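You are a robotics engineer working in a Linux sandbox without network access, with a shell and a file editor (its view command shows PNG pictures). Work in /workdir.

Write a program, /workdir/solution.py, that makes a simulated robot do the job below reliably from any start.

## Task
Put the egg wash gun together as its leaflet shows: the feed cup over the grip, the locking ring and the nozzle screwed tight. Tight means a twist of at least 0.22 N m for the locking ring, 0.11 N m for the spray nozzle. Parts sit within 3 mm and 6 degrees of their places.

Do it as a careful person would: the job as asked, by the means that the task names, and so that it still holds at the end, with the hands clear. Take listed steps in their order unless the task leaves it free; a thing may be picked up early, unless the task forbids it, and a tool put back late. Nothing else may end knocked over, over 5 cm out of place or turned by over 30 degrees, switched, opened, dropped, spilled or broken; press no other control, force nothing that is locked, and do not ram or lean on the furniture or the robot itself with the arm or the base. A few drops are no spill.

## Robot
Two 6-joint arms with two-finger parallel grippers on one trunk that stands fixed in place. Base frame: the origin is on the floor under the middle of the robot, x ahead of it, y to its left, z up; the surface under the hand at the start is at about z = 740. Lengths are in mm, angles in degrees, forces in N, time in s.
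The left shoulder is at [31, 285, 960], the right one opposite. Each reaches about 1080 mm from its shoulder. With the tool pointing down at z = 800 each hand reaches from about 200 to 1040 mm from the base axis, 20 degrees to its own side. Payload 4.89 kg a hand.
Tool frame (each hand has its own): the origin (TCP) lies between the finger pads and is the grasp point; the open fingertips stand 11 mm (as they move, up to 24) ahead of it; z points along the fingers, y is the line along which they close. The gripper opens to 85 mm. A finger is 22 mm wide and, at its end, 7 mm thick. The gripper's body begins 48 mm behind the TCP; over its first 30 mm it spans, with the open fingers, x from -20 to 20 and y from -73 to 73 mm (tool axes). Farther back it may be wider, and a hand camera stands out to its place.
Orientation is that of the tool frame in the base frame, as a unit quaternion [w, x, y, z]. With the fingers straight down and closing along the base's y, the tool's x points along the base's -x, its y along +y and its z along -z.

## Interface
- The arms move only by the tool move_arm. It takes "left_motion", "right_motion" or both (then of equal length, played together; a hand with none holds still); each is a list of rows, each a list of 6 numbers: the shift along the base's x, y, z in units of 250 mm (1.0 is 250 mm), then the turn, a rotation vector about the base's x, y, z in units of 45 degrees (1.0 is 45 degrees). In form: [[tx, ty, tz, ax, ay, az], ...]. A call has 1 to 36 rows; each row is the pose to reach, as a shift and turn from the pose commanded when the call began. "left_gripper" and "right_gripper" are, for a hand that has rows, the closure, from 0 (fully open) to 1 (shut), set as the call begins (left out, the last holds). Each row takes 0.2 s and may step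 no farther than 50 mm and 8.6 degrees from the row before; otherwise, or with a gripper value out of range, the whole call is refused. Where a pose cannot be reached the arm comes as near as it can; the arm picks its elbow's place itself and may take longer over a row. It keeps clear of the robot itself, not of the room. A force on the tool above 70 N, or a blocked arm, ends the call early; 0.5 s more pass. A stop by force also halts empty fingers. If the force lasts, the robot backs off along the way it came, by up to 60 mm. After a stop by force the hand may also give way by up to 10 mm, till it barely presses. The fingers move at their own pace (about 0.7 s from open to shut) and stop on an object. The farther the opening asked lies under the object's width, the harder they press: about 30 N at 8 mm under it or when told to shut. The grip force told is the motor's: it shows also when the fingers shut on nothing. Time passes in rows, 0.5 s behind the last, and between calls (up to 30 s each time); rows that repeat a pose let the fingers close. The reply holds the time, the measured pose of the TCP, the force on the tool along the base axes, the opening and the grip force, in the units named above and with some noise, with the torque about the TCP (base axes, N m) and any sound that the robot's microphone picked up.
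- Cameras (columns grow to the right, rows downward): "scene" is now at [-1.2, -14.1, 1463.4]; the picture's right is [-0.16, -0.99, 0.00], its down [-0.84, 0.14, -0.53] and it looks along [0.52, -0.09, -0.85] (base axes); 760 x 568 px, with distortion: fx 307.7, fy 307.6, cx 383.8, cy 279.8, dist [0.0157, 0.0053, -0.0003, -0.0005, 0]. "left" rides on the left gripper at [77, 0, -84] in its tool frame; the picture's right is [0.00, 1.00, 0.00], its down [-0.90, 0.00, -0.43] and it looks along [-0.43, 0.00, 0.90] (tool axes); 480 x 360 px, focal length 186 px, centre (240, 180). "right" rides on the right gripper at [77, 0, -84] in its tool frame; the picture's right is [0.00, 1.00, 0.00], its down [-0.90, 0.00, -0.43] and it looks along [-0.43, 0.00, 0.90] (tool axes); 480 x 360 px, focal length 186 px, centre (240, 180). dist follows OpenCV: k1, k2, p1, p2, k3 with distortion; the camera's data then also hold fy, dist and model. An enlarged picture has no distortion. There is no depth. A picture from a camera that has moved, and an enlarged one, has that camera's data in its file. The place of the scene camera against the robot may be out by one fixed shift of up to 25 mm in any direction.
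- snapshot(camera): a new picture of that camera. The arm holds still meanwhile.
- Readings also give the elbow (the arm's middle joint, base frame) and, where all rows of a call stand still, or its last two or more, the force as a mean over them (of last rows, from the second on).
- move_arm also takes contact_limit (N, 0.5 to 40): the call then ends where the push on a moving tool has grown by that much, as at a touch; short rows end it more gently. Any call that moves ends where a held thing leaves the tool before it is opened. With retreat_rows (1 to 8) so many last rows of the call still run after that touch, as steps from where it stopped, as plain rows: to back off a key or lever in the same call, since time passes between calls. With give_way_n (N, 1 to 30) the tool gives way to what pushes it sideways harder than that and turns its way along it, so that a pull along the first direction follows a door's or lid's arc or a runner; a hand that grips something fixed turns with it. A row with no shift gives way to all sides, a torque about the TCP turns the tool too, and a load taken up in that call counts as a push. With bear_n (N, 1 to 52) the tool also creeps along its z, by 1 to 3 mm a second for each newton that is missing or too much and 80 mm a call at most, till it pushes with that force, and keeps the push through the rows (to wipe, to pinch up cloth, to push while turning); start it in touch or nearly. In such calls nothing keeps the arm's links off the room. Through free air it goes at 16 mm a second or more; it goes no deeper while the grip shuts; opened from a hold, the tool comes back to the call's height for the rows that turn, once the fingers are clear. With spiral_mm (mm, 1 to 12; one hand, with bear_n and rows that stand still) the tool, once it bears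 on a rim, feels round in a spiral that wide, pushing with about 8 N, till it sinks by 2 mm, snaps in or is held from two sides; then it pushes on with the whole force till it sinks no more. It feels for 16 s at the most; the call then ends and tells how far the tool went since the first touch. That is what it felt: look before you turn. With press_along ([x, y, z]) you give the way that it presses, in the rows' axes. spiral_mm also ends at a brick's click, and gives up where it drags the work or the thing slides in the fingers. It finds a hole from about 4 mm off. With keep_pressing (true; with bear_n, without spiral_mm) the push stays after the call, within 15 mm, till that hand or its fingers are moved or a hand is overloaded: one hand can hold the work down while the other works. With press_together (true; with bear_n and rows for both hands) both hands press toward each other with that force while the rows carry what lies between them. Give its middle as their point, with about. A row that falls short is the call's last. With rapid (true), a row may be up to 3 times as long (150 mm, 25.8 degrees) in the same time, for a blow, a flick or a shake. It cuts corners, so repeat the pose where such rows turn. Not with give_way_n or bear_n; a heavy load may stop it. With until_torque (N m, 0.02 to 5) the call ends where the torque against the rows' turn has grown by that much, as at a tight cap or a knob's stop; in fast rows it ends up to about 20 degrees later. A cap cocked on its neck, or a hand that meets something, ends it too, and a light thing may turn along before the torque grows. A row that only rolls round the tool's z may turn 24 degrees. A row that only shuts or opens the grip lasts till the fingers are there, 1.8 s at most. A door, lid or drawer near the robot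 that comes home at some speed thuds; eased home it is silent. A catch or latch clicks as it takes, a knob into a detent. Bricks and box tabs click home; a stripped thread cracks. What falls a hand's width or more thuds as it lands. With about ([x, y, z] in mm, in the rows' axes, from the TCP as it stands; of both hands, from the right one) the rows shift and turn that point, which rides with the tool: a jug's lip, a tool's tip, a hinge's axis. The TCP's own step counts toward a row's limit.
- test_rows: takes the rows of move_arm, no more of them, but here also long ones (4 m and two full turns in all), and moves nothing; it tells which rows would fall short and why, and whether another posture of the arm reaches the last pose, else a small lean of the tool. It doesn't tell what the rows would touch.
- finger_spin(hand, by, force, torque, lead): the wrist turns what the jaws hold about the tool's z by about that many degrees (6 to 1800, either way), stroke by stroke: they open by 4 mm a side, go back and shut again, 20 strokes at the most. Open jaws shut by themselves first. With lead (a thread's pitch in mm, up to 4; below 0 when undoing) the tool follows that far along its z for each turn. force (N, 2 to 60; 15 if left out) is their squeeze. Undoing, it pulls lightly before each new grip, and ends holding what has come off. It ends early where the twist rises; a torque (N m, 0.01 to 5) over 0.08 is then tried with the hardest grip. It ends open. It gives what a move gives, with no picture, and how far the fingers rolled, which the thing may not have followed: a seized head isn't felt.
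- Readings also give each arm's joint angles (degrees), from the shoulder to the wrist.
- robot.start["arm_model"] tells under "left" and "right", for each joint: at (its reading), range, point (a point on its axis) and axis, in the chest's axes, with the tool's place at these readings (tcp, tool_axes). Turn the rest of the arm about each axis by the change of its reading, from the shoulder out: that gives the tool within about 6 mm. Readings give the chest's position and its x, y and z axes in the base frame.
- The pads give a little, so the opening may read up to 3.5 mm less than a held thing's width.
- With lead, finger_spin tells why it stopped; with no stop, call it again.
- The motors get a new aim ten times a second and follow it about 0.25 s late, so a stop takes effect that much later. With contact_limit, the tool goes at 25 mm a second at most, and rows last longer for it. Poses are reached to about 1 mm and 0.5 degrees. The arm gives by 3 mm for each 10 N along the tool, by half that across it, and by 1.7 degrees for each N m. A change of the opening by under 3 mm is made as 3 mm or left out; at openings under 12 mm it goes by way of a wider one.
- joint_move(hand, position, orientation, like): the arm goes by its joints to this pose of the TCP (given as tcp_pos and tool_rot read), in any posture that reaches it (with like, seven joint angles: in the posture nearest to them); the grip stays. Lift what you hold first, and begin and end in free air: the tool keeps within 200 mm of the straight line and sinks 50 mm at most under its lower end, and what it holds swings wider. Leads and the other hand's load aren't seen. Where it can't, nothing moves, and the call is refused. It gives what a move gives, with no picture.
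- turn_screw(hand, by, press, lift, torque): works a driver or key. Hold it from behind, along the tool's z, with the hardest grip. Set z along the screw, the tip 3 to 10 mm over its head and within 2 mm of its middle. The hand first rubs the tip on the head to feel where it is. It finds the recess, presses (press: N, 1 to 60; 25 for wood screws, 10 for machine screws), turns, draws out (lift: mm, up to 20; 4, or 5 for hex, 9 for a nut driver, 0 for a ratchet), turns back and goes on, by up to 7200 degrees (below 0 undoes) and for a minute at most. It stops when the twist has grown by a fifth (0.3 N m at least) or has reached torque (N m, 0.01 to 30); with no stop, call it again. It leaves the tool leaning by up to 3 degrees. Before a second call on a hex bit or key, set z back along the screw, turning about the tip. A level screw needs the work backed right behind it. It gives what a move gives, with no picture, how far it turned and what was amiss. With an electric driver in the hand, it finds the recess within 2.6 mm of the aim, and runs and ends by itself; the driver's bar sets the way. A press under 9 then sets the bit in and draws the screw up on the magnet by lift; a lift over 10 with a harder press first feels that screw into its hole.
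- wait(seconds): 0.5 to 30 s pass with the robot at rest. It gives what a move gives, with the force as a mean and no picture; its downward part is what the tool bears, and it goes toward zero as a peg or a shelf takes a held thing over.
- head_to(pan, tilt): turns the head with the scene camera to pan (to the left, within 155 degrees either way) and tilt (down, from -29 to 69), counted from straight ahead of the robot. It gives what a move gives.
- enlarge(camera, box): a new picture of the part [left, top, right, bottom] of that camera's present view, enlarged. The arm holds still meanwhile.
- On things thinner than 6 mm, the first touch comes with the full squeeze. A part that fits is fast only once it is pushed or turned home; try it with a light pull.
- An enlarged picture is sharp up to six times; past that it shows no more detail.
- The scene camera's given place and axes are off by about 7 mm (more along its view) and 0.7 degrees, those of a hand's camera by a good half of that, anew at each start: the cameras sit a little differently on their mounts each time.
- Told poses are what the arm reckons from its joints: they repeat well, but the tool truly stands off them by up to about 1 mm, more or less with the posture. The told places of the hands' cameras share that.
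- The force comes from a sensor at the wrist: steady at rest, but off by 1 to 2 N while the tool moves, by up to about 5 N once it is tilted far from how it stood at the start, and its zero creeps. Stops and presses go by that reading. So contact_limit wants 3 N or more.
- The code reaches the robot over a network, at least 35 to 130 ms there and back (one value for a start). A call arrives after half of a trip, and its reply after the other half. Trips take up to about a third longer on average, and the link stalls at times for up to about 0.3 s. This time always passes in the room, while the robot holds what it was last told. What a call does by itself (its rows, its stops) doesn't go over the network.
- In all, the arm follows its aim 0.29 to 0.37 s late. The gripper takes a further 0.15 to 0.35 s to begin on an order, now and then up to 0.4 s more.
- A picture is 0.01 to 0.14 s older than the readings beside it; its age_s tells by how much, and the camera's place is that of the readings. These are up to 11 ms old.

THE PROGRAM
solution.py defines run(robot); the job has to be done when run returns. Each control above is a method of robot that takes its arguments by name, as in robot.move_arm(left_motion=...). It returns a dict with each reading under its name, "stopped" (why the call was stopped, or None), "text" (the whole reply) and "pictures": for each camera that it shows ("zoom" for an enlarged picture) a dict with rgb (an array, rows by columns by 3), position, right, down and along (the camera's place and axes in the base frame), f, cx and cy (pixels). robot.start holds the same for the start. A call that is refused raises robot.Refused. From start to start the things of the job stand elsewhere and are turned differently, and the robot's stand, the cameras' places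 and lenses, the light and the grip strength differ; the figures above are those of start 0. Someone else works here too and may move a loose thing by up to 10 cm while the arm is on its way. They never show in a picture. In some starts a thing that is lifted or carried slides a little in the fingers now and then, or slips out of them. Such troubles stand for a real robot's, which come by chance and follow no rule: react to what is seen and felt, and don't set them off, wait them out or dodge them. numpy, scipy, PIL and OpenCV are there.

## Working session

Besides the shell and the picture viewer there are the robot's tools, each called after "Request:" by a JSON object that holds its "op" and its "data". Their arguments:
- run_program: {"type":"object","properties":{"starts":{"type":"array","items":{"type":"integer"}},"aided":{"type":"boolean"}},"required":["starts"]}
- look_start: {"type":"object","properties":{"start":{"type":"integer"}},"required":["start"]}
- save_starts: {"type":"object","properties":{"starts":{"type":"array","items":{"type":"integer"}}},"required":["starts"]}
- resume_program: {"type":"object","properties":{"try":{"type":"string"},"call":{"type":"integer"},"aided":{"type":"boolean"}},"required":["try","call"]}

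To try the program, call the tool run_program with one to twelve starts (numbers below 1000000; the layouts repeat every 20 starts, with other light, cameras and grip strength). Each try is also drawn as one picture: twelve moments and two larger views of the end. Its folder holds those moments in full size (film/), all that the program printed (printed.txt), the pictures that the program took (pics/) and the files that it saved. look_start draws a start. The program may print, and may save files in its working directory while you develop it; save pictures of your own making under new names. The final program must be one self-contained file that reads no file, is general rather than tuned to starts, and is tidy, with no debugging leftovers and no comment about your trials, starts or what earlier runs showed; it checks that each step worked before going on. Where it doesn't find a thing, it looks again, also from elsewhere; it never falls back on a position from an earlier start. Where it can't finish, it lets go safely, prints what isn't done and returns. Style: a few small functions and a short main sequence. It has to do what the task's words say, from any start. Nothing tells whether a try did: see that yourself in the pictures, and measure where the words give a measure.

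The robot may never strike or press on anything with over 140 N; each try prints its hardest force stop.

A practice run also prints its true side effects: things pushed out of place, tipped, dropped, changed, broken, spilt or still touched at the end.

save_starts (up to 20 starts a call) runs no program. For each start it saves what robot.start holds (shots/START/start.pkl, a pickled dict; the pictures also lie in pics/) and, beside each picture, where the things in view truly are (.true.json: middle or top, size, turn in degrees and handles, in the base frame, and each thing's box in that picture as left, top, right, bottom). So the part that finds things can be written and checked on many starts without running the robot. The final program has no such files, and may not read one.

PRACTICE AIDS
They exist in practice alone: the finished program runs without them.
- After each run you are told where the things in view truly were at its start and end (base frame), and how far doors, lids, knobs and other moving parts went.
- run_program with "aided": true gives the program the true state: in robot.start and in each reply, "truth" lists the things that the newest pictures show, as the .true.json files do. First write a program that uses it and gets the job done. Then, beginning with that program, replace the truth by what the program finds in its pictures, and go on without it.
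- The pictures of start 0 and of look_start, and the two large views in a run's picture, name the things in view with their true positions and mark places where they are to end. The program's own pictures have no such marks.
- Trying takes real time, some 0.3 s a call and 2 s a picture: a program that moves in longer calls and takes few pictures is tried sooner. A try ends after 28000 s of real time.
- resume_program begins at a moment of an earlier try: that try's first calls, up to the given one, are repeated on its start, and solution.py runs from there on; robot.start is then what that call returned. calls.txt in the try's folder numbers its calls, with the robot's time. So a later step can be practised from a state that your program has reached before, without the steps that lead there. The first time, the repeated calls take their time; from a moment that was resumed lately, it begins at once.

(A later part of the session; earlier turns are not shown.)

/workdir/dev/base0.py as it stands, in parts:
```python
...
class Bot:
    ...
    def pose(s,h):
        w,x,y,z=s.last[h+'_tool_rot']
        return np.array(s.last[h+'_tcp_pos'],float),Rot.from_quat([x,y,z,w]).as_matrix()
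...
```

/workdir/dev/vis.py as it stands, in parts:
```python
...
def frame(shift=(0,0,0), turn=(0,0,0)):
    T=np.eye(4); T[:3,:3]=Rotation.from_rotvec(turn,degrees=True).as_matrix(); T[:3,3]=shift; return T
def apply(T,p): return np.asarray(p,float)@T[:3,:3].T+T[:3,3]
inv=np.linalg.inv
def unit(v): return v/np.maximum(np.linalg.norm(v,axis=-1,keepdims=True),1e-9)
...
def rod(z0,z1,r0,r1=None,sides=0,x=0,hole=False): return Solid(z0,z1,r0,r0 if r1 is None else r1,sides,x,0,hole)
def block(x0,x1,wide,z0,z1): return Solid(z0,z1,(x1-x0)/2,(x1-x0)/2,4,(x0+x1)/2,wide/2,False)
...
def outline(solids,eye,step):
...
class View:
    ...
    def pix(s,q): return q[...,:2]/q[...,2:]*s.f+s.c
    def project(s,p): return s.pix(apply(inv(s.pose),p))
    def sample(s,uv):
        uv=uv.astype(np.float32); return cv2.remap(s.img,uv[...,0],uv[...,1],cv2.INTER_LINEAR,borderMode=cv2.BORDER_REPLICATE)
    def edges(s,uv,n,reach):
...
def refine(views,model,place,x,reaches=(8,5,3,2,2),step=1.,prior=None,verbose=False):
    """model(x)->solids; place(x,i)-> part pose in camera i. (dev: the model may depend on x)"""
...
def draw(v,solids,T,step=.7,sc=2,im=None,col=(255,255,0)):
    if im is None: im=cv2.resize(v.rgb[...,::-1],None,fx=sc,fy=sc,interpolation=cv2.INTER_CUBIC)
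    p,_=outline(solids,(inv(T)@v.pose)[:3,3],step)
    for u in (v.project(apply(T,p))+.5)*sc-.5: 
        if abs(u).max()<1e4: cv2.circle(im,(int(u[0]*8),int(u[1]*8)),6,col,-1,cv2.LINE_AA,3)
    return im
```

```bash
cd /workdir; cat >> dev/vis.py <<'E'
def match(v,uv,n):
    """how well points with normals lie on edges: uv (...,N,2)"""
    a=v.sample((uv+n).reshape(-1,uv.shape[-2],2))-v.sample((uv-n).reshape(-1,uv.shape[-2],2))
    m=np.linalg.norm(a,axis=-1); return (m/(m+.08)).mean(-1).reshape(uv.shape[:-2])
def search(v,solids,T,span,step,yaws=(0,)):
    best=(-1,None)
    g=np.arange(-span,span+.01,step); G=np.stack(np.meshgrid(g,g,[0]),-1).reshape(-1,3)
    for yaw in yaws:
        Ty=T@frame(turn=(0,0,yaw)); C=inv(v.pose)@Ty
        p,d=outline(solids,inv(C)[:3,3],1.5); p,d=p[::max(1,len(p)//150)],d[::max(1,len(p)//150)]
        P=apply(Ty,p); uv=v.project(P); n=unit(v.project(apply(Ty,p+.1*d))-uv)[:,::-1]*(1,-1)
        px=max(1,.6*step*v.f/C[2,3])
        s=match(v,v.project(P+G[:,None]),n*px); k=s.argmax()
        if s[k]>best[0]: best=(s[k],frame(G[k])@Ty)
    return best
E
cat > dev/cal1.py <<'E'
import sys; sys.path.insert(0,'dev')
from vis import *; import pickle
from scipy.optimize import least_squares
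np.set_printoptions(precision=2,suppress=True,linewidth=150)
def mouth(R=20,A=13.2): return [rod(91.9,92,R),rod(91.9,92,A,sides=6,hole=True)]
def calib(run,c,yaw,h,R=20.25,A=13.2,verbose=True):
    L=pickle.load(open(f'runs/{run}/log.pkl','rb'))
    a=np.radians(yaw); m=np.array(c)-64*np.array([np.cos(a),np.sin(a)])
    V=[View(l['pic']) for l in L if l['hand']==h and l['tag']=='mouth']
    def place(x,i): return inv(V[i].told@frame(x[4:7],x[7:10]))@frame((x[0],x[1],x[2]),(0,0,x[3]))
    x=np.r_[m,740,yaw,np.zeros(6)]
    uv=[]
    for v in V:
        s,T=search(v,mouth(R,A),frame((*m,740),(0,0,yaw)),12,.5); uv.append(v.project(apply(T,(0,0,92))))
    x=least_squares(lambda y:np.r_[np.concatenate([V[i].pix(apply(place(y,i),(0,0,92)))-uv[i] for i in range(len(V))]),(y-x)*.3],x).x
    x,s,sets=refine(V,mouth(R,A),place,x,reaches=(8,5,3,2,2))
    print(run,h,m,x,s)
    if verbose:
      for i,(p,q,n,w) in enumerate(sets):
        T=place(x,i); 
        d=np.c_[(q-V[i].c)/V[i].f,np.ones(len(q))]@T[:3,:3]; o=inv(T)[:3,3]; P=o+d*((92-o[2])/d[:,2])[:,None]
        rr=np.hypot(p[:,0],p[:,1])>18; ok=w>.5
        hx=np.maximum(abs(P[:,0]),abs(P[:,0])/2+abs(P[:,1])*.866)
        x1,s1,_=refine([V[i]],mouth(R,A),lambda y,_:place(x,i)@frame((y[0],y[1],0),(0,0,y[2])),np.zeros(3),reaches=(6,4,2,2))
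        print('   ',i,'R %.2f A %.2f'%(np.median(np.hypot(P[:,0],P[:,1])[rr&ok]),np.median(hx[~rr&ok])),x1,'%.2f'%s1)
    return x,V
if __name__=='__main__':
  for run,c,yaw in (('005_start0',(525,-2),-35),('005_start7',(563,-122),-103)):
    for h in ('left','right'): x,V=calib(run,c,yaw,h)
E
python3 dev/cal1.py
```

```text
005_start0 left [472.57  34.71] [476.63  32.6  741.43 -35.3   -5.18  -0.81   7.63  -0.86   0.01   0.02] 0.5315941
    0 R 20.07 A 13.37 [0.17 0.05 0.02] 0.57
    1 R 20.33 A 13.16 [-0.02  0.26  0.18] 0.45
    2 R 20.15 A 13.39 [ 0.44  0.36 -0.25] 0.53
    3 R 20.15 A 13.42 [ 0.2  -0.26 -0.62] 0.60
    4 R 20.14 A 13.40 [ 0.12 -0.13 -0.35] 0.52
    5 R 20.23 A 13.07 [-0.14 -0.03  0.58] 0.68
    6 R 20.23 A 13.40 [0.45 0.55 0.12] 0.47
    7 R 20.18 A 13.13 [ 0.7  -0.58  1.77] 0.57
    8 R 20.24 A 13.19 [ 0.01 -0.02  0.03] 0.93
    9 R 20.03 A 13.30 [ 0.01  0.05 -0.14] 0.64
    10 R 20.29 A 13.20 [-0.02 -0.01  0.03] 0.93
005_start0 right [472.57  34.71] [477.37  32.06 738.81 -35.37  -1.    -7.39   4.65  -1.16  -0.22  -0.01] 0.42912504
    0 R 20.13 A 13.33 [ 0.04 -0.06  0.06] 0.43
    1 R 20.18 A 13.44 [-0.18 -0.04  1.89] 0.44
    2 R 20.06 A 13.23 [-0.22 -0.02 -1.83] 0.54
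    3 R 20.18 A 13.42 [ 0.04 -0.01  0.59] 0.61
    4 R 20.22 A 13.25 [-0.36 -0.18  0.57] 0.57
    5 R 19.98 A 13.15 [-0.08  0.33  0.31] 0.39
    6 R 20.25 A 13.40 [0.41 0.48 0.12] 0.39
    7 R 20.33 A 13.05 [ 0.63 -0.35 -0.35] 0.38
    8 R 20.27 A 13.17 [ 0.09  0.07 -0.09] 0.74
    9 R 20.20 A 13.36 [-0.3  -0.18 -0.22] 0.55
    10 R 20.29 A 13.16 [-0.75 -0.33 -0.05] 0.73
005_start7 left [577.4  -59.64] [ 576.77  -63.31  740.88 -102.77    1.48   -4.32   -4.16   -1.15   -0.24    0.05] 0.52332664
    0 R 20.00 A 13.32 [0.08 0.02 0.07] 0.53
    1 R 20.21 A 13.43 [ 0.2   0.13 -0.11] 0.48
    2 R 20.15 A 13.44 [ 0.27  0.02 -0.44] 0.51
    3 R 20.10 A 13.27 [-0.03  0.08 -0.15] 0.54
    4 R 20.37 A 13.16 [ 0.26 -0.06 -0.19] 0.51
    5 R 20.32 A 13.03 [-0.26  0.06 -0.36] 0.52
    6 R 20.09 A 13.20 [-0.04  0.48 -0.18] 0.50
    7 R 20.19 A 13.16 [0.91 0.5  0.06] 0.51
    8 R 20.26 A 13.20 [ 0.   -0.11  0.02] 0.93
    9 R 19.90 A 13.21 [-0.2   0.11 -0.29] 0.65
    10 R 20.23 A 13.14 [-0.11 -0.03 -0.1 ] 0.79
005_start7 right [577.4  -59.64] [ 575.1   -63.25  738.95 -102.57    0.36   -5.63   -3.21   -0.78   -0.17   -0.05] 0.50713867
    0 R 20.15 A 13.38 [ 0.09 -0.09  0.26] 0.51
    1 R 20.15 A 13.36 [-0.01 -0.18 -0.07] 0.52
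    2 R 20.16 A 13.35 [-0.25 -0.31 -0.18] 0.52
    3 R 20.11 A 13.30 [ 0.07  0.06 -0.06] 0.45
    4 R 20.02 A 13.29 [-0.03  0.04 -0.13] 0.55
    5 R 20.12 A 13.06 [ 0.1   0.07 -0.34] 0.58
    6 R 20.24 A 13.31 [-0.18  0.59  0.03] 0.50
    7 R 20.23 A 13.18 [0.75 0.18 2.48] 0.56
    8 R 20.26 A 13.19 [-0.02  0.03  0.04] 0.98
    9 R 20.27 A 13.38 [ 0.4  -0.07 -0.19] 0.45
    10 R 20.00 A 13.19 [ 0.09 -0.25 -0.05] 0.92
```

```bash
cd /workdir; cat > /tmp/t.py <<'E'
import sys; sys.path.insert(0,'dev')
from cal1 import *
x,V=calib('005_start0',(525,-2),-35,'left',verbose=False)
ims=[]
for i in (0,2,4,7,8,9):
    v=V[i]; v.pose=v.told@frame(x[4:7],x[7:10])
    ims.append(draw(v,mouth(20.25,13.2),frame(x[:3],(0,0,x[3])),step=1,sc=1.3,col=(255,0,255)))
cv2.imwrite('/tmp/a.png',np.vstack([np.hstack(ims[:3]),np.hstack(ims[3:])]))
E
python3 /tmp/t.py
```

```text
005_start0 left [472.57  34.71] [476.63  32.6  741.43 -35.3   -5.18  -0.81   7.63  -0.86   0.01   0.02] 0.5315941
```

View /tmp/a.png

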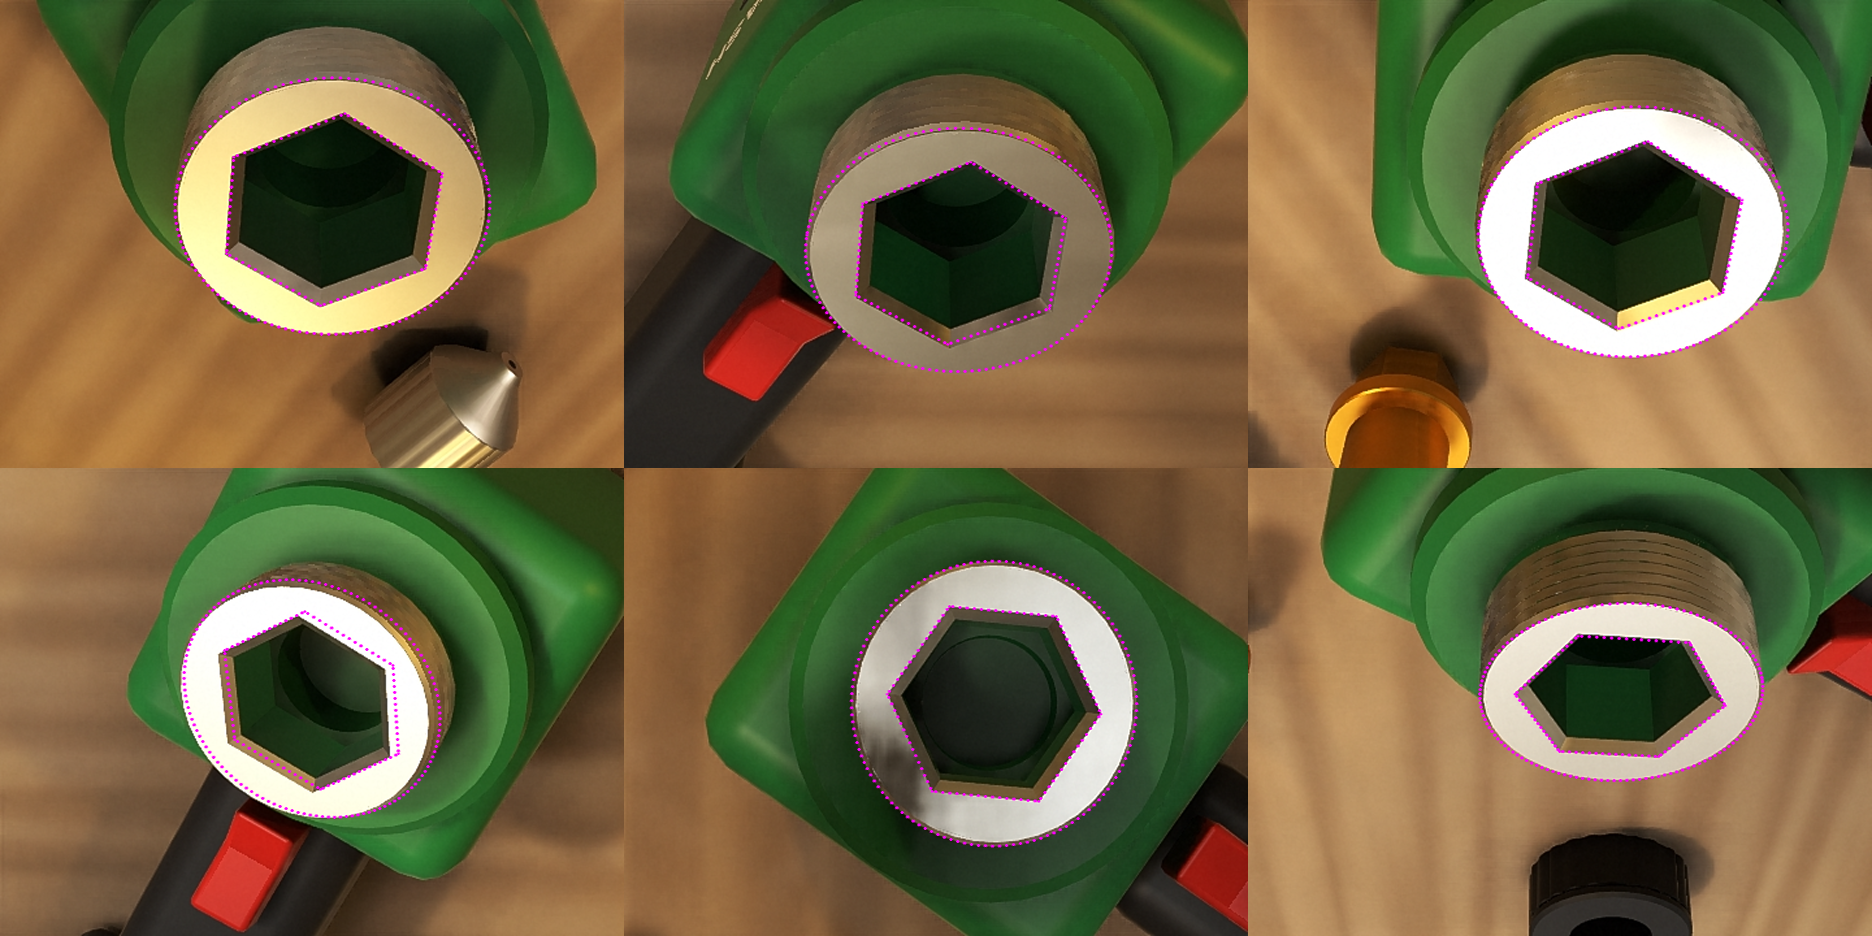

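```bash
cd /workdir; cat > /tmp/t.py <<'E'
import sys; sys.path.insert(0,'dev')
from cal1 import *
def calib2(run,c,yaw,h,R,A,fitf=False):
    L=[l for l in pickle.load(open(f'runs/{run}/log.pkl','rb')) if l['hand']==h and l['tag']=='mouth']
    a=np.radians(yaw); m=np.array(c)-64*np.array([np.cos(a),np.sin(a)])
    V=[View(l['pic']) for l in L]
    M=mouth(R,A); Q=[]; Y=[]
    for v in V:
        s,T=search(v,M,frame((*m,740),(0,0,yaw)),14,.5)
        T=T@frame((0,0,92)); C=inv(v.pose)@T
        pl=lambda y,_: frame(y[:3])@C@frame((0,0,-92),(0,0,y[3]))
        y,s,sets=refine([v],M,pl,np.zeros(4),reaches=(8,5,3,2,2,2))
        Q.append(apply(pl(y,0),(0,0,92))); Y.append(y[3])
        p,q,n,w=sets[0]; T=pl(y,0)
        d=np.c_[(q-v.c)/v.f,np.ones(len(q))]@T[:3,:3]; o=inv(T)[:3,3]; P=o+d*((92-o[2])/d[:,2])[:,None]
        rr=np.hypot(p[:,0],p[:,1])>18; ok=w>.5
        hx=np.maximum(abs(P[:,0]),abs(P[:,0])/2+abs(P[:,1])*.866)
        Y[-1]=(y[3],s,np.median(np.hypot(P[:,0],P[:,1])[rr&ok]),np.median(hx[~rr&ok]))
    Q=np.array(Q)
    def res(x):
        out=[]
        for v,q in zip(V,Q):
            e=apply(inv(v.told@frame(x[3:6],x[6:9])),x[:3])
            out.append(np.r_[(e[:2]/e[2]*(1+x[10]*fitf)-q[:2]/q[2])*e[2],(e[2]-q[2]*(1+x[9]))*.3])
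        return np.array(out)
    x=least_squares(lambda x:np.r_[res(x).ravel(),x[10]*.01],np.r_[m,832,np.zeros(8)]).x
    print(run,h,m,x[:9],'scale %.4f f %.4f'%tuple(x[9:]))
    print(np.c_[res(x),Y])
for run,c,yaw in (('005_start0',(525,-2),-35),('005_start7',(563,-122),-103)):
    for h in ('left','right'): calib2(run,c,yaw,h,19.75,13.2)
E
python3 /tmp/t.py
```

```text
005_start0 left [472.57  34.71] [476.51  30.78 831.7   -3.91   6.72   9.94   0.9   -0.65   0.5 ] scale -0.0234 f 0.0000
[[ 1.87  2.15 -1.54  0.66  0.42 19.77 13.2 ]
 [-0.25  2.05 -1.37 -0.1   0.42 19.77 13.2 ]
 [-1.17  4.   -1.2   1.23  0.42 19.76 13.24]
 [-1.37 -1.27 -1.4  -0.25  0.28 19.75 13.21]
 [ 1.59 -2.57  0.46 -0.04  0.52 19.79 13.17]
 [ 1.58  0.89  1.52 -0.26  1.   19.75 13.2 ]
 [-1.65 -0.64  1.27 -0.28  1.   19.74 13.22]
 [ 1.02 -0.84  1.49 -0.41  1.   19.75 13.19]
 [-0.42 -0.01 -1.3  -0.35  0.3  19.63 13.2 ]
 [ 0.59 -2.33  1.31 -0.34  1.   19.72 13.21]
 [-1.78 -1.42 -1.33 -0.35  0.3  19.65 13.21]]
005_start0 right [472.57  34.71] [476.89  31.69 830.09   0.06  -1.9    8.06   0.39  -0.63   0.02] scale -0.0201 f 0.0000
[[ 0.46 -1.29 -0.06 -0.24  0.74 19.73 13.24]
 [-0.25  6.19 -1.82 -4.1   0.38 19.78 13.15]
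 [-0.55 -1.04  0.02 -0.39  0.97 19.74 13.22]
 [-0.43 -0.76  0.16 -0.46  0.99 19.76 13.17]
 [ 0.23 -0.55  0.08 -0.46  1.   19.76 13.17]
 [ 0.2   0.54  0.34 -0.32  1.   19.77 13.15]
 [-0.4  -0.13  0.23 -0.32  1.   19.77 13.16]
 [ 0.17 -0.11  0.31 -0.56  1.   19.78 13.12]
 [ 0.73 -1.01  0.18 -0.5   0.98 19.76 13.17]
 [ 0.18 -1.57 -0.13 -0.25  0.72 19.74 13.21]
 [-0.34 -0.26  0.17 -0.44  0.98 19.76 13.17]]
005_start7 left [577.4  -59.64] [576.86 -63.34 832.64   1.07  -1.64  -0.86  -0.35  -0.1   -0.01] scale -0.0183 f 0.0000
[[ 0.01 -0.08 -0.08  0.27  1.   19.74 13.21]
 [ 0.04  0.03  0.07  0.28  0.75 19.74 13.22]
 [ 0.14  0.11 -0.    0.14  0.83 19.72 13.21]
 [ 0.    0.14 -0.16  0.25  0.96 19.73 13.2 ]
 [ 0.1  -0.12 -0.09  0.17  1.   19.77 13.18]
 [ 0.01  0.19 -0.05  0.15  1.   19.76 13.17]
 [ 0.07 -0.07 -0.02  0.23  0.99 19.75 13.2 ]
 [ 0.03 -0.1  -0.08  0.29  1.   19.76 13.19]
 [-0.07 -0.14  0.73 -0.03  0.64 19.75 13.12]
 [-0.1  -0.01 -0.22  0.11  0.98 19.74 13.16]
 [-0.24  0.04 -0.08  0.21  1.   19.76 13.17]]
005_start7 right [577.4  -59.64] [575.04 -63.17 830.84  -0.06  -2.27   0.14   0.22  -0.06  -0.12] scale -0.0190 f 0.0000
[[-0.06  0.03  0.15  0.38  0.91 19.69 13.24]
 [-0.04 -0.12  0.11  0.38  0.83 19.72 13.23]
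 [-0.24  0.04  0.13  0.21  0.8  19.72 13.21]
 [ 0.17 -0.11 -0.01  0.28  0.97 19.73 13.22]
 [-0.03  0.06 -0.11  0.34  1.   19.75 13.2 ]
 [-0.14  0.   -0.09  0.31  1.   19.75 13.2 ]
 [ 0.08  0.04 -0.05  0.35  0.99 19.75 13.21]
 [-0.07  0.03  0.02  0.25  0.98 19.74 13.21]
 [ 0.17 -0.06 -0.07  0.42  0.99 19.73 13.23]
 [ 0.04 -0.02  0.18  0.28  0.65 19.78 13.22]
 [ 0.12  0.1  -0.17  0.38  0.99 19.74 13.21]]
```

```bash
cd /workdir; cat > dev/cal2.py <<'E'
import sys; sys.path.insert(0,'dev')
from vis import *; import pickle
from scipy.optimize import least_squares
np.set_printoptions(precision=2,suppress=True,linewidth=150)
M=[rod(91.9,92,19.4),rod(91.9,92,12.96,sides=6,hole=True)]
def calib(run,c,yaw,h,sel=None,verbose=True):
    L=[l for l in pickle.load(open(f'runs/{run}/log.pkl','rb')) if l['hand']==h and l['tag']=='mouth']
    a=np.radians(yaw); m=np.array(c)-60*np.array([np.cos(a),np.sin(a)])
    V=[View(l['pic']) for l in L]; Q=[]
    for v in V:
        s,T=search(v,M,frame((*m,740),(0,0,yaw)),10,.5)
        T=T@frame((0,0,92)); C=inv(v.pose)@T
        pl=lambda y,_: frame(y[:3])@C@frame((0,0,-92),(0,0,y[3]))
        y,s,sets=refine([v],M,pl,np.zeros(4),reaches=(8,5,3,2,2,2))
        Q.append(apply(pl(y,0),(0,0,92)))
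    def res(x):
        out=[]
        for v,q in zip(V,Q):
            e=apply(inv(v.told@frame(x[3:6],x[6:9])),x[:3])
            out.append(np.r_[(e[:2]/e[2]-q[:2]/q[2])*e[2],(e[2]-q[2]*(1+x[9]))*.3])
        return np.array(out)
    x=least_squares(lambda x:res(x).ravel(),np.r_[m,832,np.zeros(7)],loss='soft_l1',f_scale=.2).x
    if verbose: print(run,h,m,x[:9],'scale %.4f'%x[9],'rms',np.abs(res(x)).mean(0),np.abs(res(x)).max(0))
    return frame(x[3:6],x[6:9]),x
if __name__=='__main__':
  F={}
  for run,c,yaw in (('005_start0',(525,-2),-35),('005_start7',(563,-122),-103)):
    for h in ('left','right'): F[run,h]=calib(run,c,yaw,h)
  pickle.dump(F,open('dev/F.pkl','wb'))
E
python3 dev/cal2.py
cat > dev/geo.py <<'E'
import sys; sys.path.insert(0,'dev')
from vis import *; import pickle
np.set_printoptions(precision=2,suppress=True,linewidth=150)
F=pickle.load(open('dev/F.pkl','rb'))
L=pickle.load(open('runs/004_start0/log.pkl','rb'))
def views(tag): return [View(l['pic'],F['005_start0',l['hand']][0]) for l in L if l['tag']==tag]
def side(v,T,x0,x1,z0,z1,s=10,face=True,out=None):
    """resample the view onto a vertical plane through the part's axis, facing the camera (or the part's x axis); grid every 5 mm"""
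    e=(inv(T)@v.pose)[:3,3]
    a=unit(np.array([-e[1],e[0],0])) if face else np.array([1.,0,0])
    X,Z=np.meshgrid(np.arange(x0,x1,1/s),np.arange(z1,z0,-1/s))
    uv=v.project(apply(T,X[...,None]*a+Z[...,None]*np.array([0,0,1.]))).astype(np.float32)
    im=cv2.remap(v.rgb[...,::-1],uv[...,0],uv[...,1],cv2.INTER_CUBIC)
    for x in range(int(np.ceil(x0/5)*5),x1,5): cv2.line(im,(int((x-x0)*s),0),(int((x-x0)*s),8),(255,255,0)); cv2.putText(im,str(x),(int((x-x0)*s)-6,20),0,.35,(255,255,0))
    for z in range(int(np.ceil(z0/5)*5),z1,5): cv2.line(im,(0,int((z1-z)*s)),(8,int((z1-z)*s)),(255,255,0)); cv2.putText(im,str(z),(10,int((z1-z)*s)+4),0,.35,(255,255,0))
    return im
def fitdims(V,model,d0,T,reaches=(6,4,3,2,2,2),pose=lambda x:frame((x[0],x[1],0),(0,0,x[2])),npose=3):
    """fit pose and dims by finite differences of nearest model edge"""
    from scipy.optimize import least_squares
    x=np.r_[np.zeros(npose),d0]
    for reach in reaches:
        data=[]
        for v in V:
            C=inv(v.pose)@T@pose(x); S=model(*x[npose:]); p,d=outline(S,inv(C)[:3,3],.7)
            uv=v.pix(apply(C,p)); n=unit(v.pix(apply(C,p+.1*d))-uv)[:,::-1]*(1,-1)
            off,w=v.edges(uv,n,reach)
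            J=[]
            from scipy.spatial import cKDTree
            for k in range(len(x)):
                y=x.copy(); y[k]+=.02; C2=inv(v.pose)@T@pose(y)
                if k<npose: p2=p
                else:
                    p2,_=outline(model(*y[npose:]),inv(C)[:3,3],.7); dd,i=cKDTree(p2).query(p); p2=np.where((dd<.06)[:,None],p2[i],p)
                J.append(((v.pix(apply(C2,p2))-uv)*n).sum(1)/.02)
            data.append((np.array(J).T,off,w))
        J,off,w0=[np.concatenate(z) for z in zip(*data)]
        dx=np.zeros(len(x))
        for _ in range(5):
            w=w0/(1+((J@dx-off)/(reach/3))**2)**2
            dx=np.linalg.solve(J.T*w@J+np.eye(len(x))*30,J.T*w@off)
        x+=dx
    return T@pose(x),x[npose:],np.mean(w0*(np.abs(J@dx-off)<1))
def show(V,S,T,out='/tmp/a.png',sc=1.3,cols=3):
    ims=[draw(v,S,T,step=.8,sc=sc,col=(255,255,0)) for v in V]
    while len(ims)%cols: ims.append(ims[0]*0)
    cv2.imwrite(out,np.vstack([np.hstack(ims[i:i+cols]) for i in range(0,len(ims),cols)]))
E
cat > /tmp/t.py <<'E'
import sys; sys.path.insert(0,'dev')
from geo import *
ims=[side(views('barrel')[0],frame((380.5,-41,740)),-22,22,-3,77),side(views('barrel')[1],frame((380.5,-41,740)),-22,22,-3,77),side(views('piston')[0],frame((365,196,740)),-16,16,-3,77),side(views('valve')[2],frame((409,223,740)),-16,16,-3,77),side(views('ring')[0],frame((484,-166,740)),-28,28,-3,77)]
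cv2.imwrite('/tmp/a.png',np.hstack([i[:800] for i in ims]))
E
python3 /tmp/t.py
```

```text
005_start0 left [475.85  32.41] [476.95  32.17 835.34  -5.1    2.39   3.87  -0.48   0.06   0.15] scale -0.0082 rms [0.67 1.89 1.18] [2.63 6.29 2.26]
005_start0 right [475.85  32.41] [477.06  31.98 819.45  -0.59   6.5   18.7    3.32  -0.41  -0.07] scale -0.0020 rms [0.33 1.6  1.2 ] [1.54 6.09 2.61]
005_start7 left [576.5  -63.54] [576.85 -63.35 832.61   1.08  -1.69  -0.88  -0.35  -0.11  -0.  ] scale -0.0011 rms [0.07 0.09 0.13] [0.25 0.2  0.77]
005_start7 right [576.5  -63.54] [575.04 -63.18 830.83  -0.03  -2.31   0.12   0.21  -0.07  -0.11] scale -0.0010 rms [0.1  0.05 0.1 ] [0.26 0.13 0.16]
```

View /tmp/a.png

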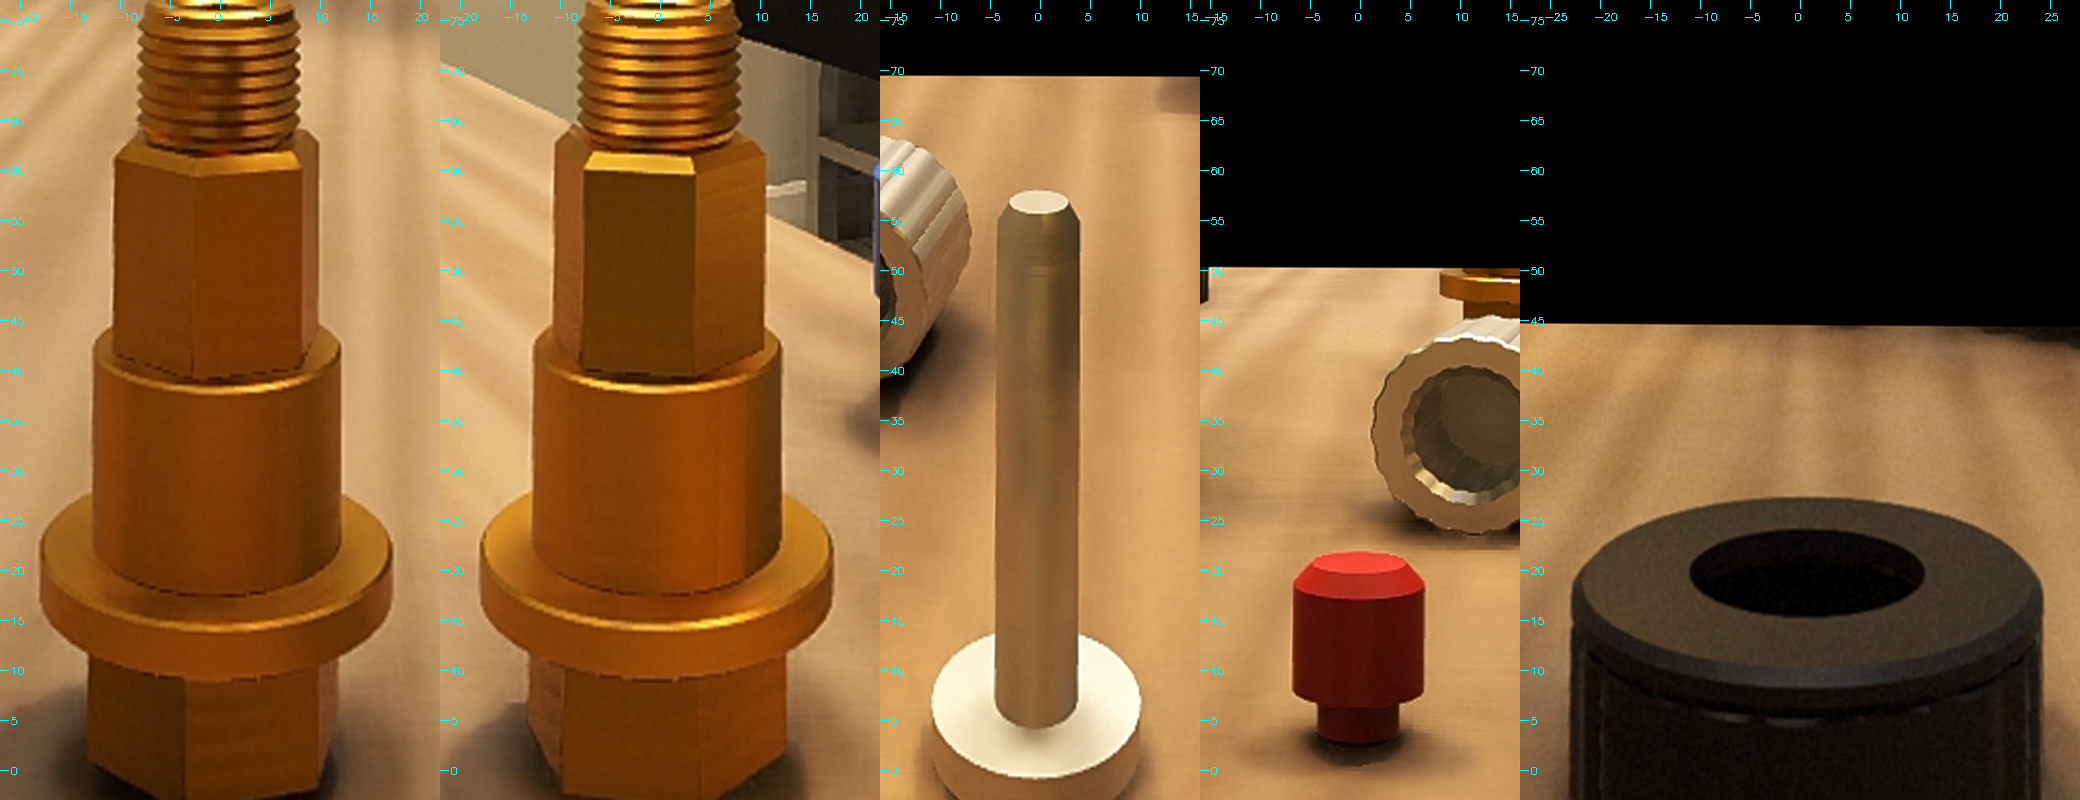

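```bash
cd /workdir; cat > /tmp/t.py <<'E'
import sys; sys.path.insert(0,'dev')
from cal2 import *
L=[l for l in pickle.load(open(f'runs/005_start0/log.pkl','rb')) if l['hand']=='left' and l['tag']=='mouth']
V=[View(l['pic']) for l in L]; ims=[]
for v in V[:3]:
    T0=frame((475.85,32.4,740),(0,0,-35))
    s,T=search(v,M,T0,10,.5); print(s,T[:3,3])
    im=draw(v,M,T,step=1,sc=1.2); ims.append(draw(v,M,T0,step=1,sc=1.2,im=im,col=(255,0,255)))
cv2.imwrite('/tmp/a.png',np.hstack(ims))
E
python3 /tmp/t.py
```

```text
0.39109084 [476.35  22.9  740.  ]
0.32662198 [467.85  28.4  740.  ]
0.36009255 [467.85  37.9  740.  ]
```

View /tmp/a.png

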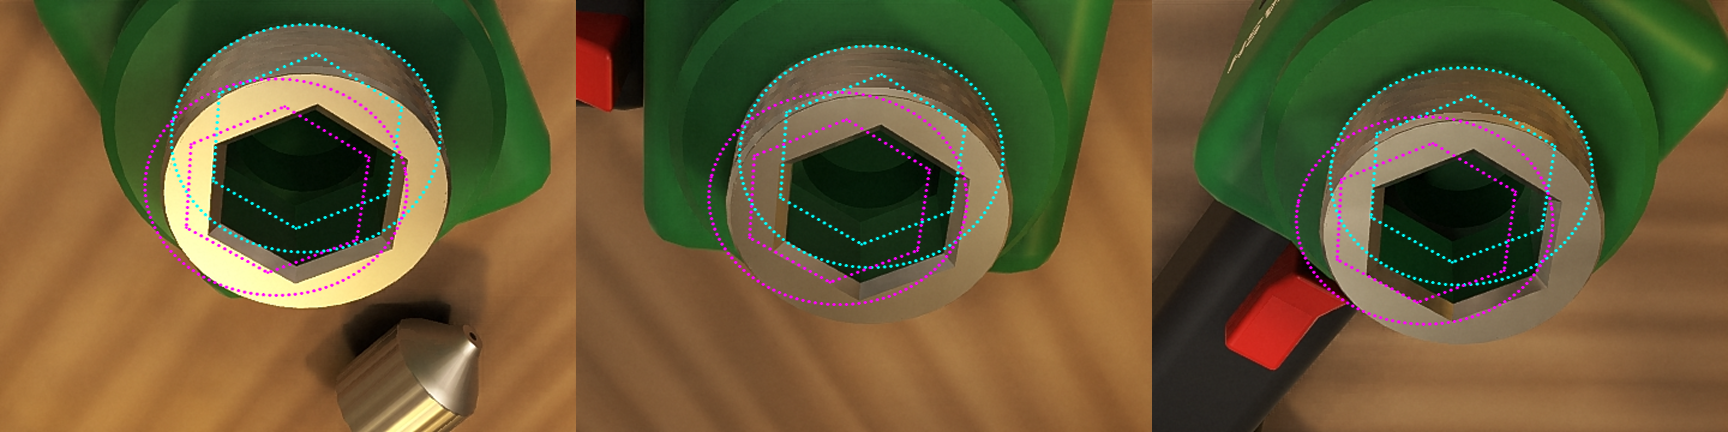

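```bash
cd /workdir; python3 - <<'E'
s=open('dev/cal2.py').read()
s=s.replace("s,T=search(v,M,frame((*m,740),(0,0,yaw)),10,.5)","ray=unit(v.pose[:3,3]-(*m,832)); s,T=max((search(v,M,frame((*m,740)+ray*k,(0,0,yaw)),10,.7) for k in range(-12,13,3)),key=lambda a:a[0])")
open('dev/cal2.py','w').write(s)
E
time python3 dev/cal2.py
cat > /tmp/t.py <<'E'
import sys; sys.path.insert(0,'dev')
from geo import *
def barrel(a,b,c,d,e,f,g,h,i,j,k,l): return [rod(0,b,a,sides=6),rod(b,c,d),rod(c,e,f),rod(e,g,h,sides=6),rod(g,g+1.5,h,h-1.3,sides=6),rod(g+1.5,i,j),rod(k,i,l,hole=True)]
d=[11.2,14.5,18.5,17,39,12,58.5,9.2,72,7.7,68,5.2]
V=views('barrel'); S=barrel(*d)
s,T=search(V[2],S,frame((380,-41,740),(0,0,-70)),3,.3)
T,d,s=fitdims(V,barrel,d,T); print('barrel',T[:3,3],Rotation.from_matrix(T[:3,:3]).as_rotvec(degrees=True),d,s); ims=[draw(v,barrel(*d),T,.8,1.3) for v in V]
def piston(a,b,c,d,e,f): return [rod(0,b,a),rod(b,d,c),rod(d,e,c,f)]
V=views('piston'); d=[10,4,4,51,53,2.9]; s,T=search(V[1],piston(*d),frame((365,196,740)),3,.3)
T,d,s=fitdims(V,piston,d,T); print('piston',T[:3,3],d,s); ims+=[draw(v,piston(*d),T,.8,1.3) for v in V[:1]]
def valve(a,b,c,d,e,f): return [rod(0,b,a),rod(b,d,c),rod(d,e,c,f)]
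V=views('valve'); d=[4,4.5,6.5,15,17,4.8]; s,T=search(V[1],valve(*d),frame((409,223,740)),3,.3)
T,d,s=fitdims(V,valve,d,T); print('valve',T[:3,3],d,s); ims+=[draw(v,valve(*d),T,.8,1.3) for v in V[2:]]
def ring(a,b,c,d,e): return [rod(0,b,a),rod(b,c,a,d),rod(c-3,c,e,hole=True)]
V=views('ring'); d=[25,20.5,21.5,24.2,12.7]; s,T=search(V[1],ring(*d),frame((484,-166,740)),3,.3)
T,d,s=fitdims(V,ring,d,T); print('ring',T[:3,3],d,s); ims+=[draw(v,ring(*d),T,.8,1.3) for v in V[:1]]
cv2.imwrite('/tmp/a.png',np.vstack([np.hstack(ims[:3]),np.hstack(ims[3:])]))
E
python3 /tmp/t.py
```

```text
005_start0 left [475.85  32.41] [476.57  32.79 833.23  -5.1    2.16  11.15   0.13   0.03  -0.07] scale -0.0022 rms [0.07 0.08 0.05] [0.22 0.17 0.16]
005_start0 right [475.85  32.41] [477.08  32.26 831.37  -0.7   -3.4    7.19  -0.04  -0.34  -0.16] scale -0.0015 rms [0.09 0.07 0.03] [0.39 0.23 0.07]
005_start7 left [576.5  -63.54] [576.85 -63.35 832.61   1.08  -1.68  -0.87  -0.35  -0.11  -0.  ] scale -0.0011 rms [0.07 0.09 0.13] [0.25 0.2  0.77]
005_start7 right [576.5  -63.54] [575.04 -63.18 830.83  -0.04  -2.31   0.12   0.21  -0.07  -0.11] scale -0.0010 rms [0.1  0.05 0.1 ] [0.26 0.13 0.17]
barrel [380.59 -41.06 740.  ] [  0.     0.   -69.39] [11.04 15.33 18.09 17.02 39.74 11.95 58.83  9.12 71.98  7.72 68.25  5.42] 0.5828063
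piston [365.04 196.07 740.  ] [10.06  5.52  4.01 51.27 53.65  2.84] 0.912072
valve [408.92 223.43 740.  ] [ 3.91  5.43  6.38 15.7  17.89  4.6 ] 0.79633194
ring [ 484.8  -166.22  740.  ] [24.93 19.67 20.88 23.84 12.59] 0.6464582
real	0m9.567s
user	0m9.303s
sys	0m1.373s
```

View /tmp/a.png

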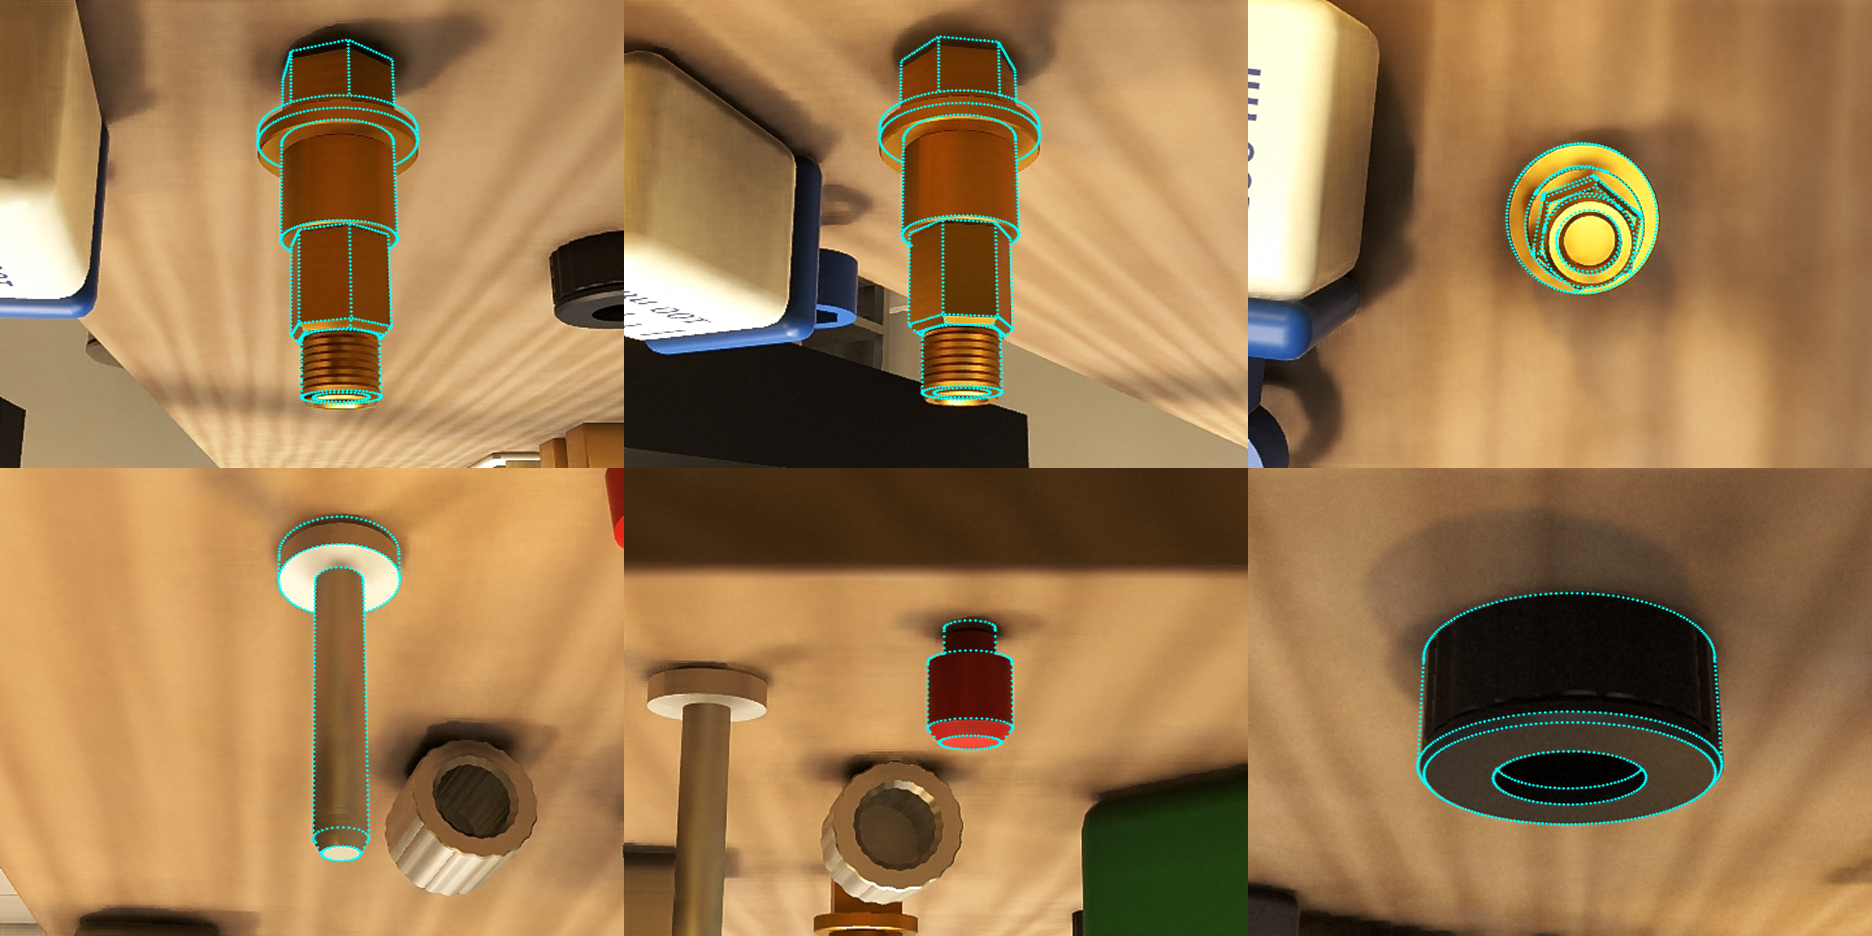

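```bash
cd /workdir; cat > /tmp/t.py <<'E'
import sys; sys.path.insert(0,'dev')
from geo import *
ZL,ZR=741.1,739.3
def rv(T): return Rotation.from_matrix(T[:3,:3]).as_rotvec(degrees=True)
def barrel(a,b,c,d,e,f,g,h,i,j,k,l,m): return [rod(0,b,a,sides=6),rod(b,c,d),rod(c,e,f),rod(e,g,h,sides=6),rod(g,g+1.5,h,h-1.3,sides=6),rod(g+1.5,i-1,j),rod(i-1,i,j,m),rod(k,i,l,hole=True)]
d=[11.,14,18.5,17,38.5,12,58,9.,72,7.7,68,5.2,7]
V=views('barrel'); S=barrel(*d)
s,T=search(V[2],S,frame((380,-41,ZL),(0,0,-70)),3,.3)
T,d,s=fitdims(V,barrel,d,T); print('barrel',T[:3,3],rv(T),d,s); ims=[draw(v,barrel(*d),T,.8,1.3) for v in V[1:2]]
def piston(a,b,c,d,e,f): return [rod(0,b,a),rod(b,d,c),rod(d,e,c,f)]
V=views('piston'); d=[10,4,4,51,53,2.9]; s,T=search(V[1],piston(*d),frame((365,196,ZL)),3,.3)
T,d,s=fitdims(V,piston,d,T); print('piston',T[:3,3],d,s)
def valve(a,b,c,d,e,f): return [rod(0,b,a),rod(b,d,c),rod(d,e,c,f)]
V=views('valve'); d=[4,4.5,6.5,15,17,4.8]; s,T=search(V[1],valve(*d),frame((409,223,ZL)),3,.3)
T,d,s=fitdims(V,valve,d,T); print('valve',T[:3,3],d,s)
def ring(a,b,c,d,e,f): return [rod(0,b,a),rod(b,c,a,d),rod(f,c,e,hole=True)]
V=views('ring'); d=[25,20.5,21.5,24.2,12.7,18]; s,T=search(V[1],ring(*d),frame((484,-166,ZR)),3,.3)
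T,d,s=fitdims(V,ring,d,T); print('ring',T[:3,3],d,s)
def nozzle(a,b,c,d,e,f): return [rod(0,b,a),rod(b,c,a,d),rod(c,e,d,d-.5),rod(0,20,f,hole=True)]
V=views('nozzle'); d=[13.8,23,34,4,36,9.5]; T=frame((392,114,ZL+13.8),(0,0,-101))@frame(turn=(0,90,0))@frame((0,0,-18))
s,T=search(V[1],nozzle(*d),T,3,.3)
T,d,s=fitdims(V,nozzle,d,T,pose=lambda x:frame(x[:3],(x[3],0,0)),npose=4); print('nozzle',apply(T,(0,0,18)),T[:3,2],d,s); ims+=[draw(v,nozzle(*d),T,.8,1.3) for v in V[0:3:2]]
def cup(R,z0,z1,A,w,x1,a0,a1,x2,x3,wb): return [rod(z0,z1,R),rod(z0,z1,A,sides=6,hole=True),block(12,x1,w,a0,a1),block(x1,x2,50,0,50),block(x2,x3,wb,25-wb/2,25+wb/2)]
V=views('cup'); d=[15,17,33,9.6,14,32,18,32,42,104,48]; a=np.radians(84); T=frame((302-44.5*np.cos(a),-53-44.5*np.sin(a),ZR),(0,0,84))
s,T=search(V[3],cup(*d)[:2],T,5,.4)
T,d,s=fitdims(V,cup,d,T,reaches=(10,8,6,4,3,2,2)); print('cup',T[:3,3],rv(T),d,s); ims+=[draw(v,cup(*d),T,.8,1.3) for v in V[:3]]
cv2.imwrite('/tmp/a.png',np.vstack([np.hstack(ims[:3]),np.hstack(ims[3:])]))
E
python3 /tmp/t.py
```

```text
barrel [380.58 -40.94 741.1 ] [  0.     0.   -69.51] [11.03 15.52 19.75 16.99 38.71 11.97 57.76  9.07 72.28  7.74 68.28  5.31  6.8 ] 0.6968113
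piston [365.04 196.07 741.1 ] [10.04  4.41  4.01 50.37 52.54  2.84] 0.93744105
valve [408.92 223.43 741.1 ] [ 3.91  4.33  6.38 14.6  16.79  4.6 ] 0.8337543
ring [ 484.81 -166.22  739.3 ] [24.92 20.37 21.58 23.84 12.6  18.04] 0.6203387
nozzle [392.51 113.62 755.03] [-0.19 -0.98  0.  ] [13.94 23.1  34.64  3.98 35.75  9.68] 0.48863596
cup [298.31 -97.74 739.3 ] [ 0.    0.   83.87] [ 15.07  16.35  33.09   9.31  15.21  33.29  18.02  31.47  41.86 100.74  45.86] 0.50541985
```

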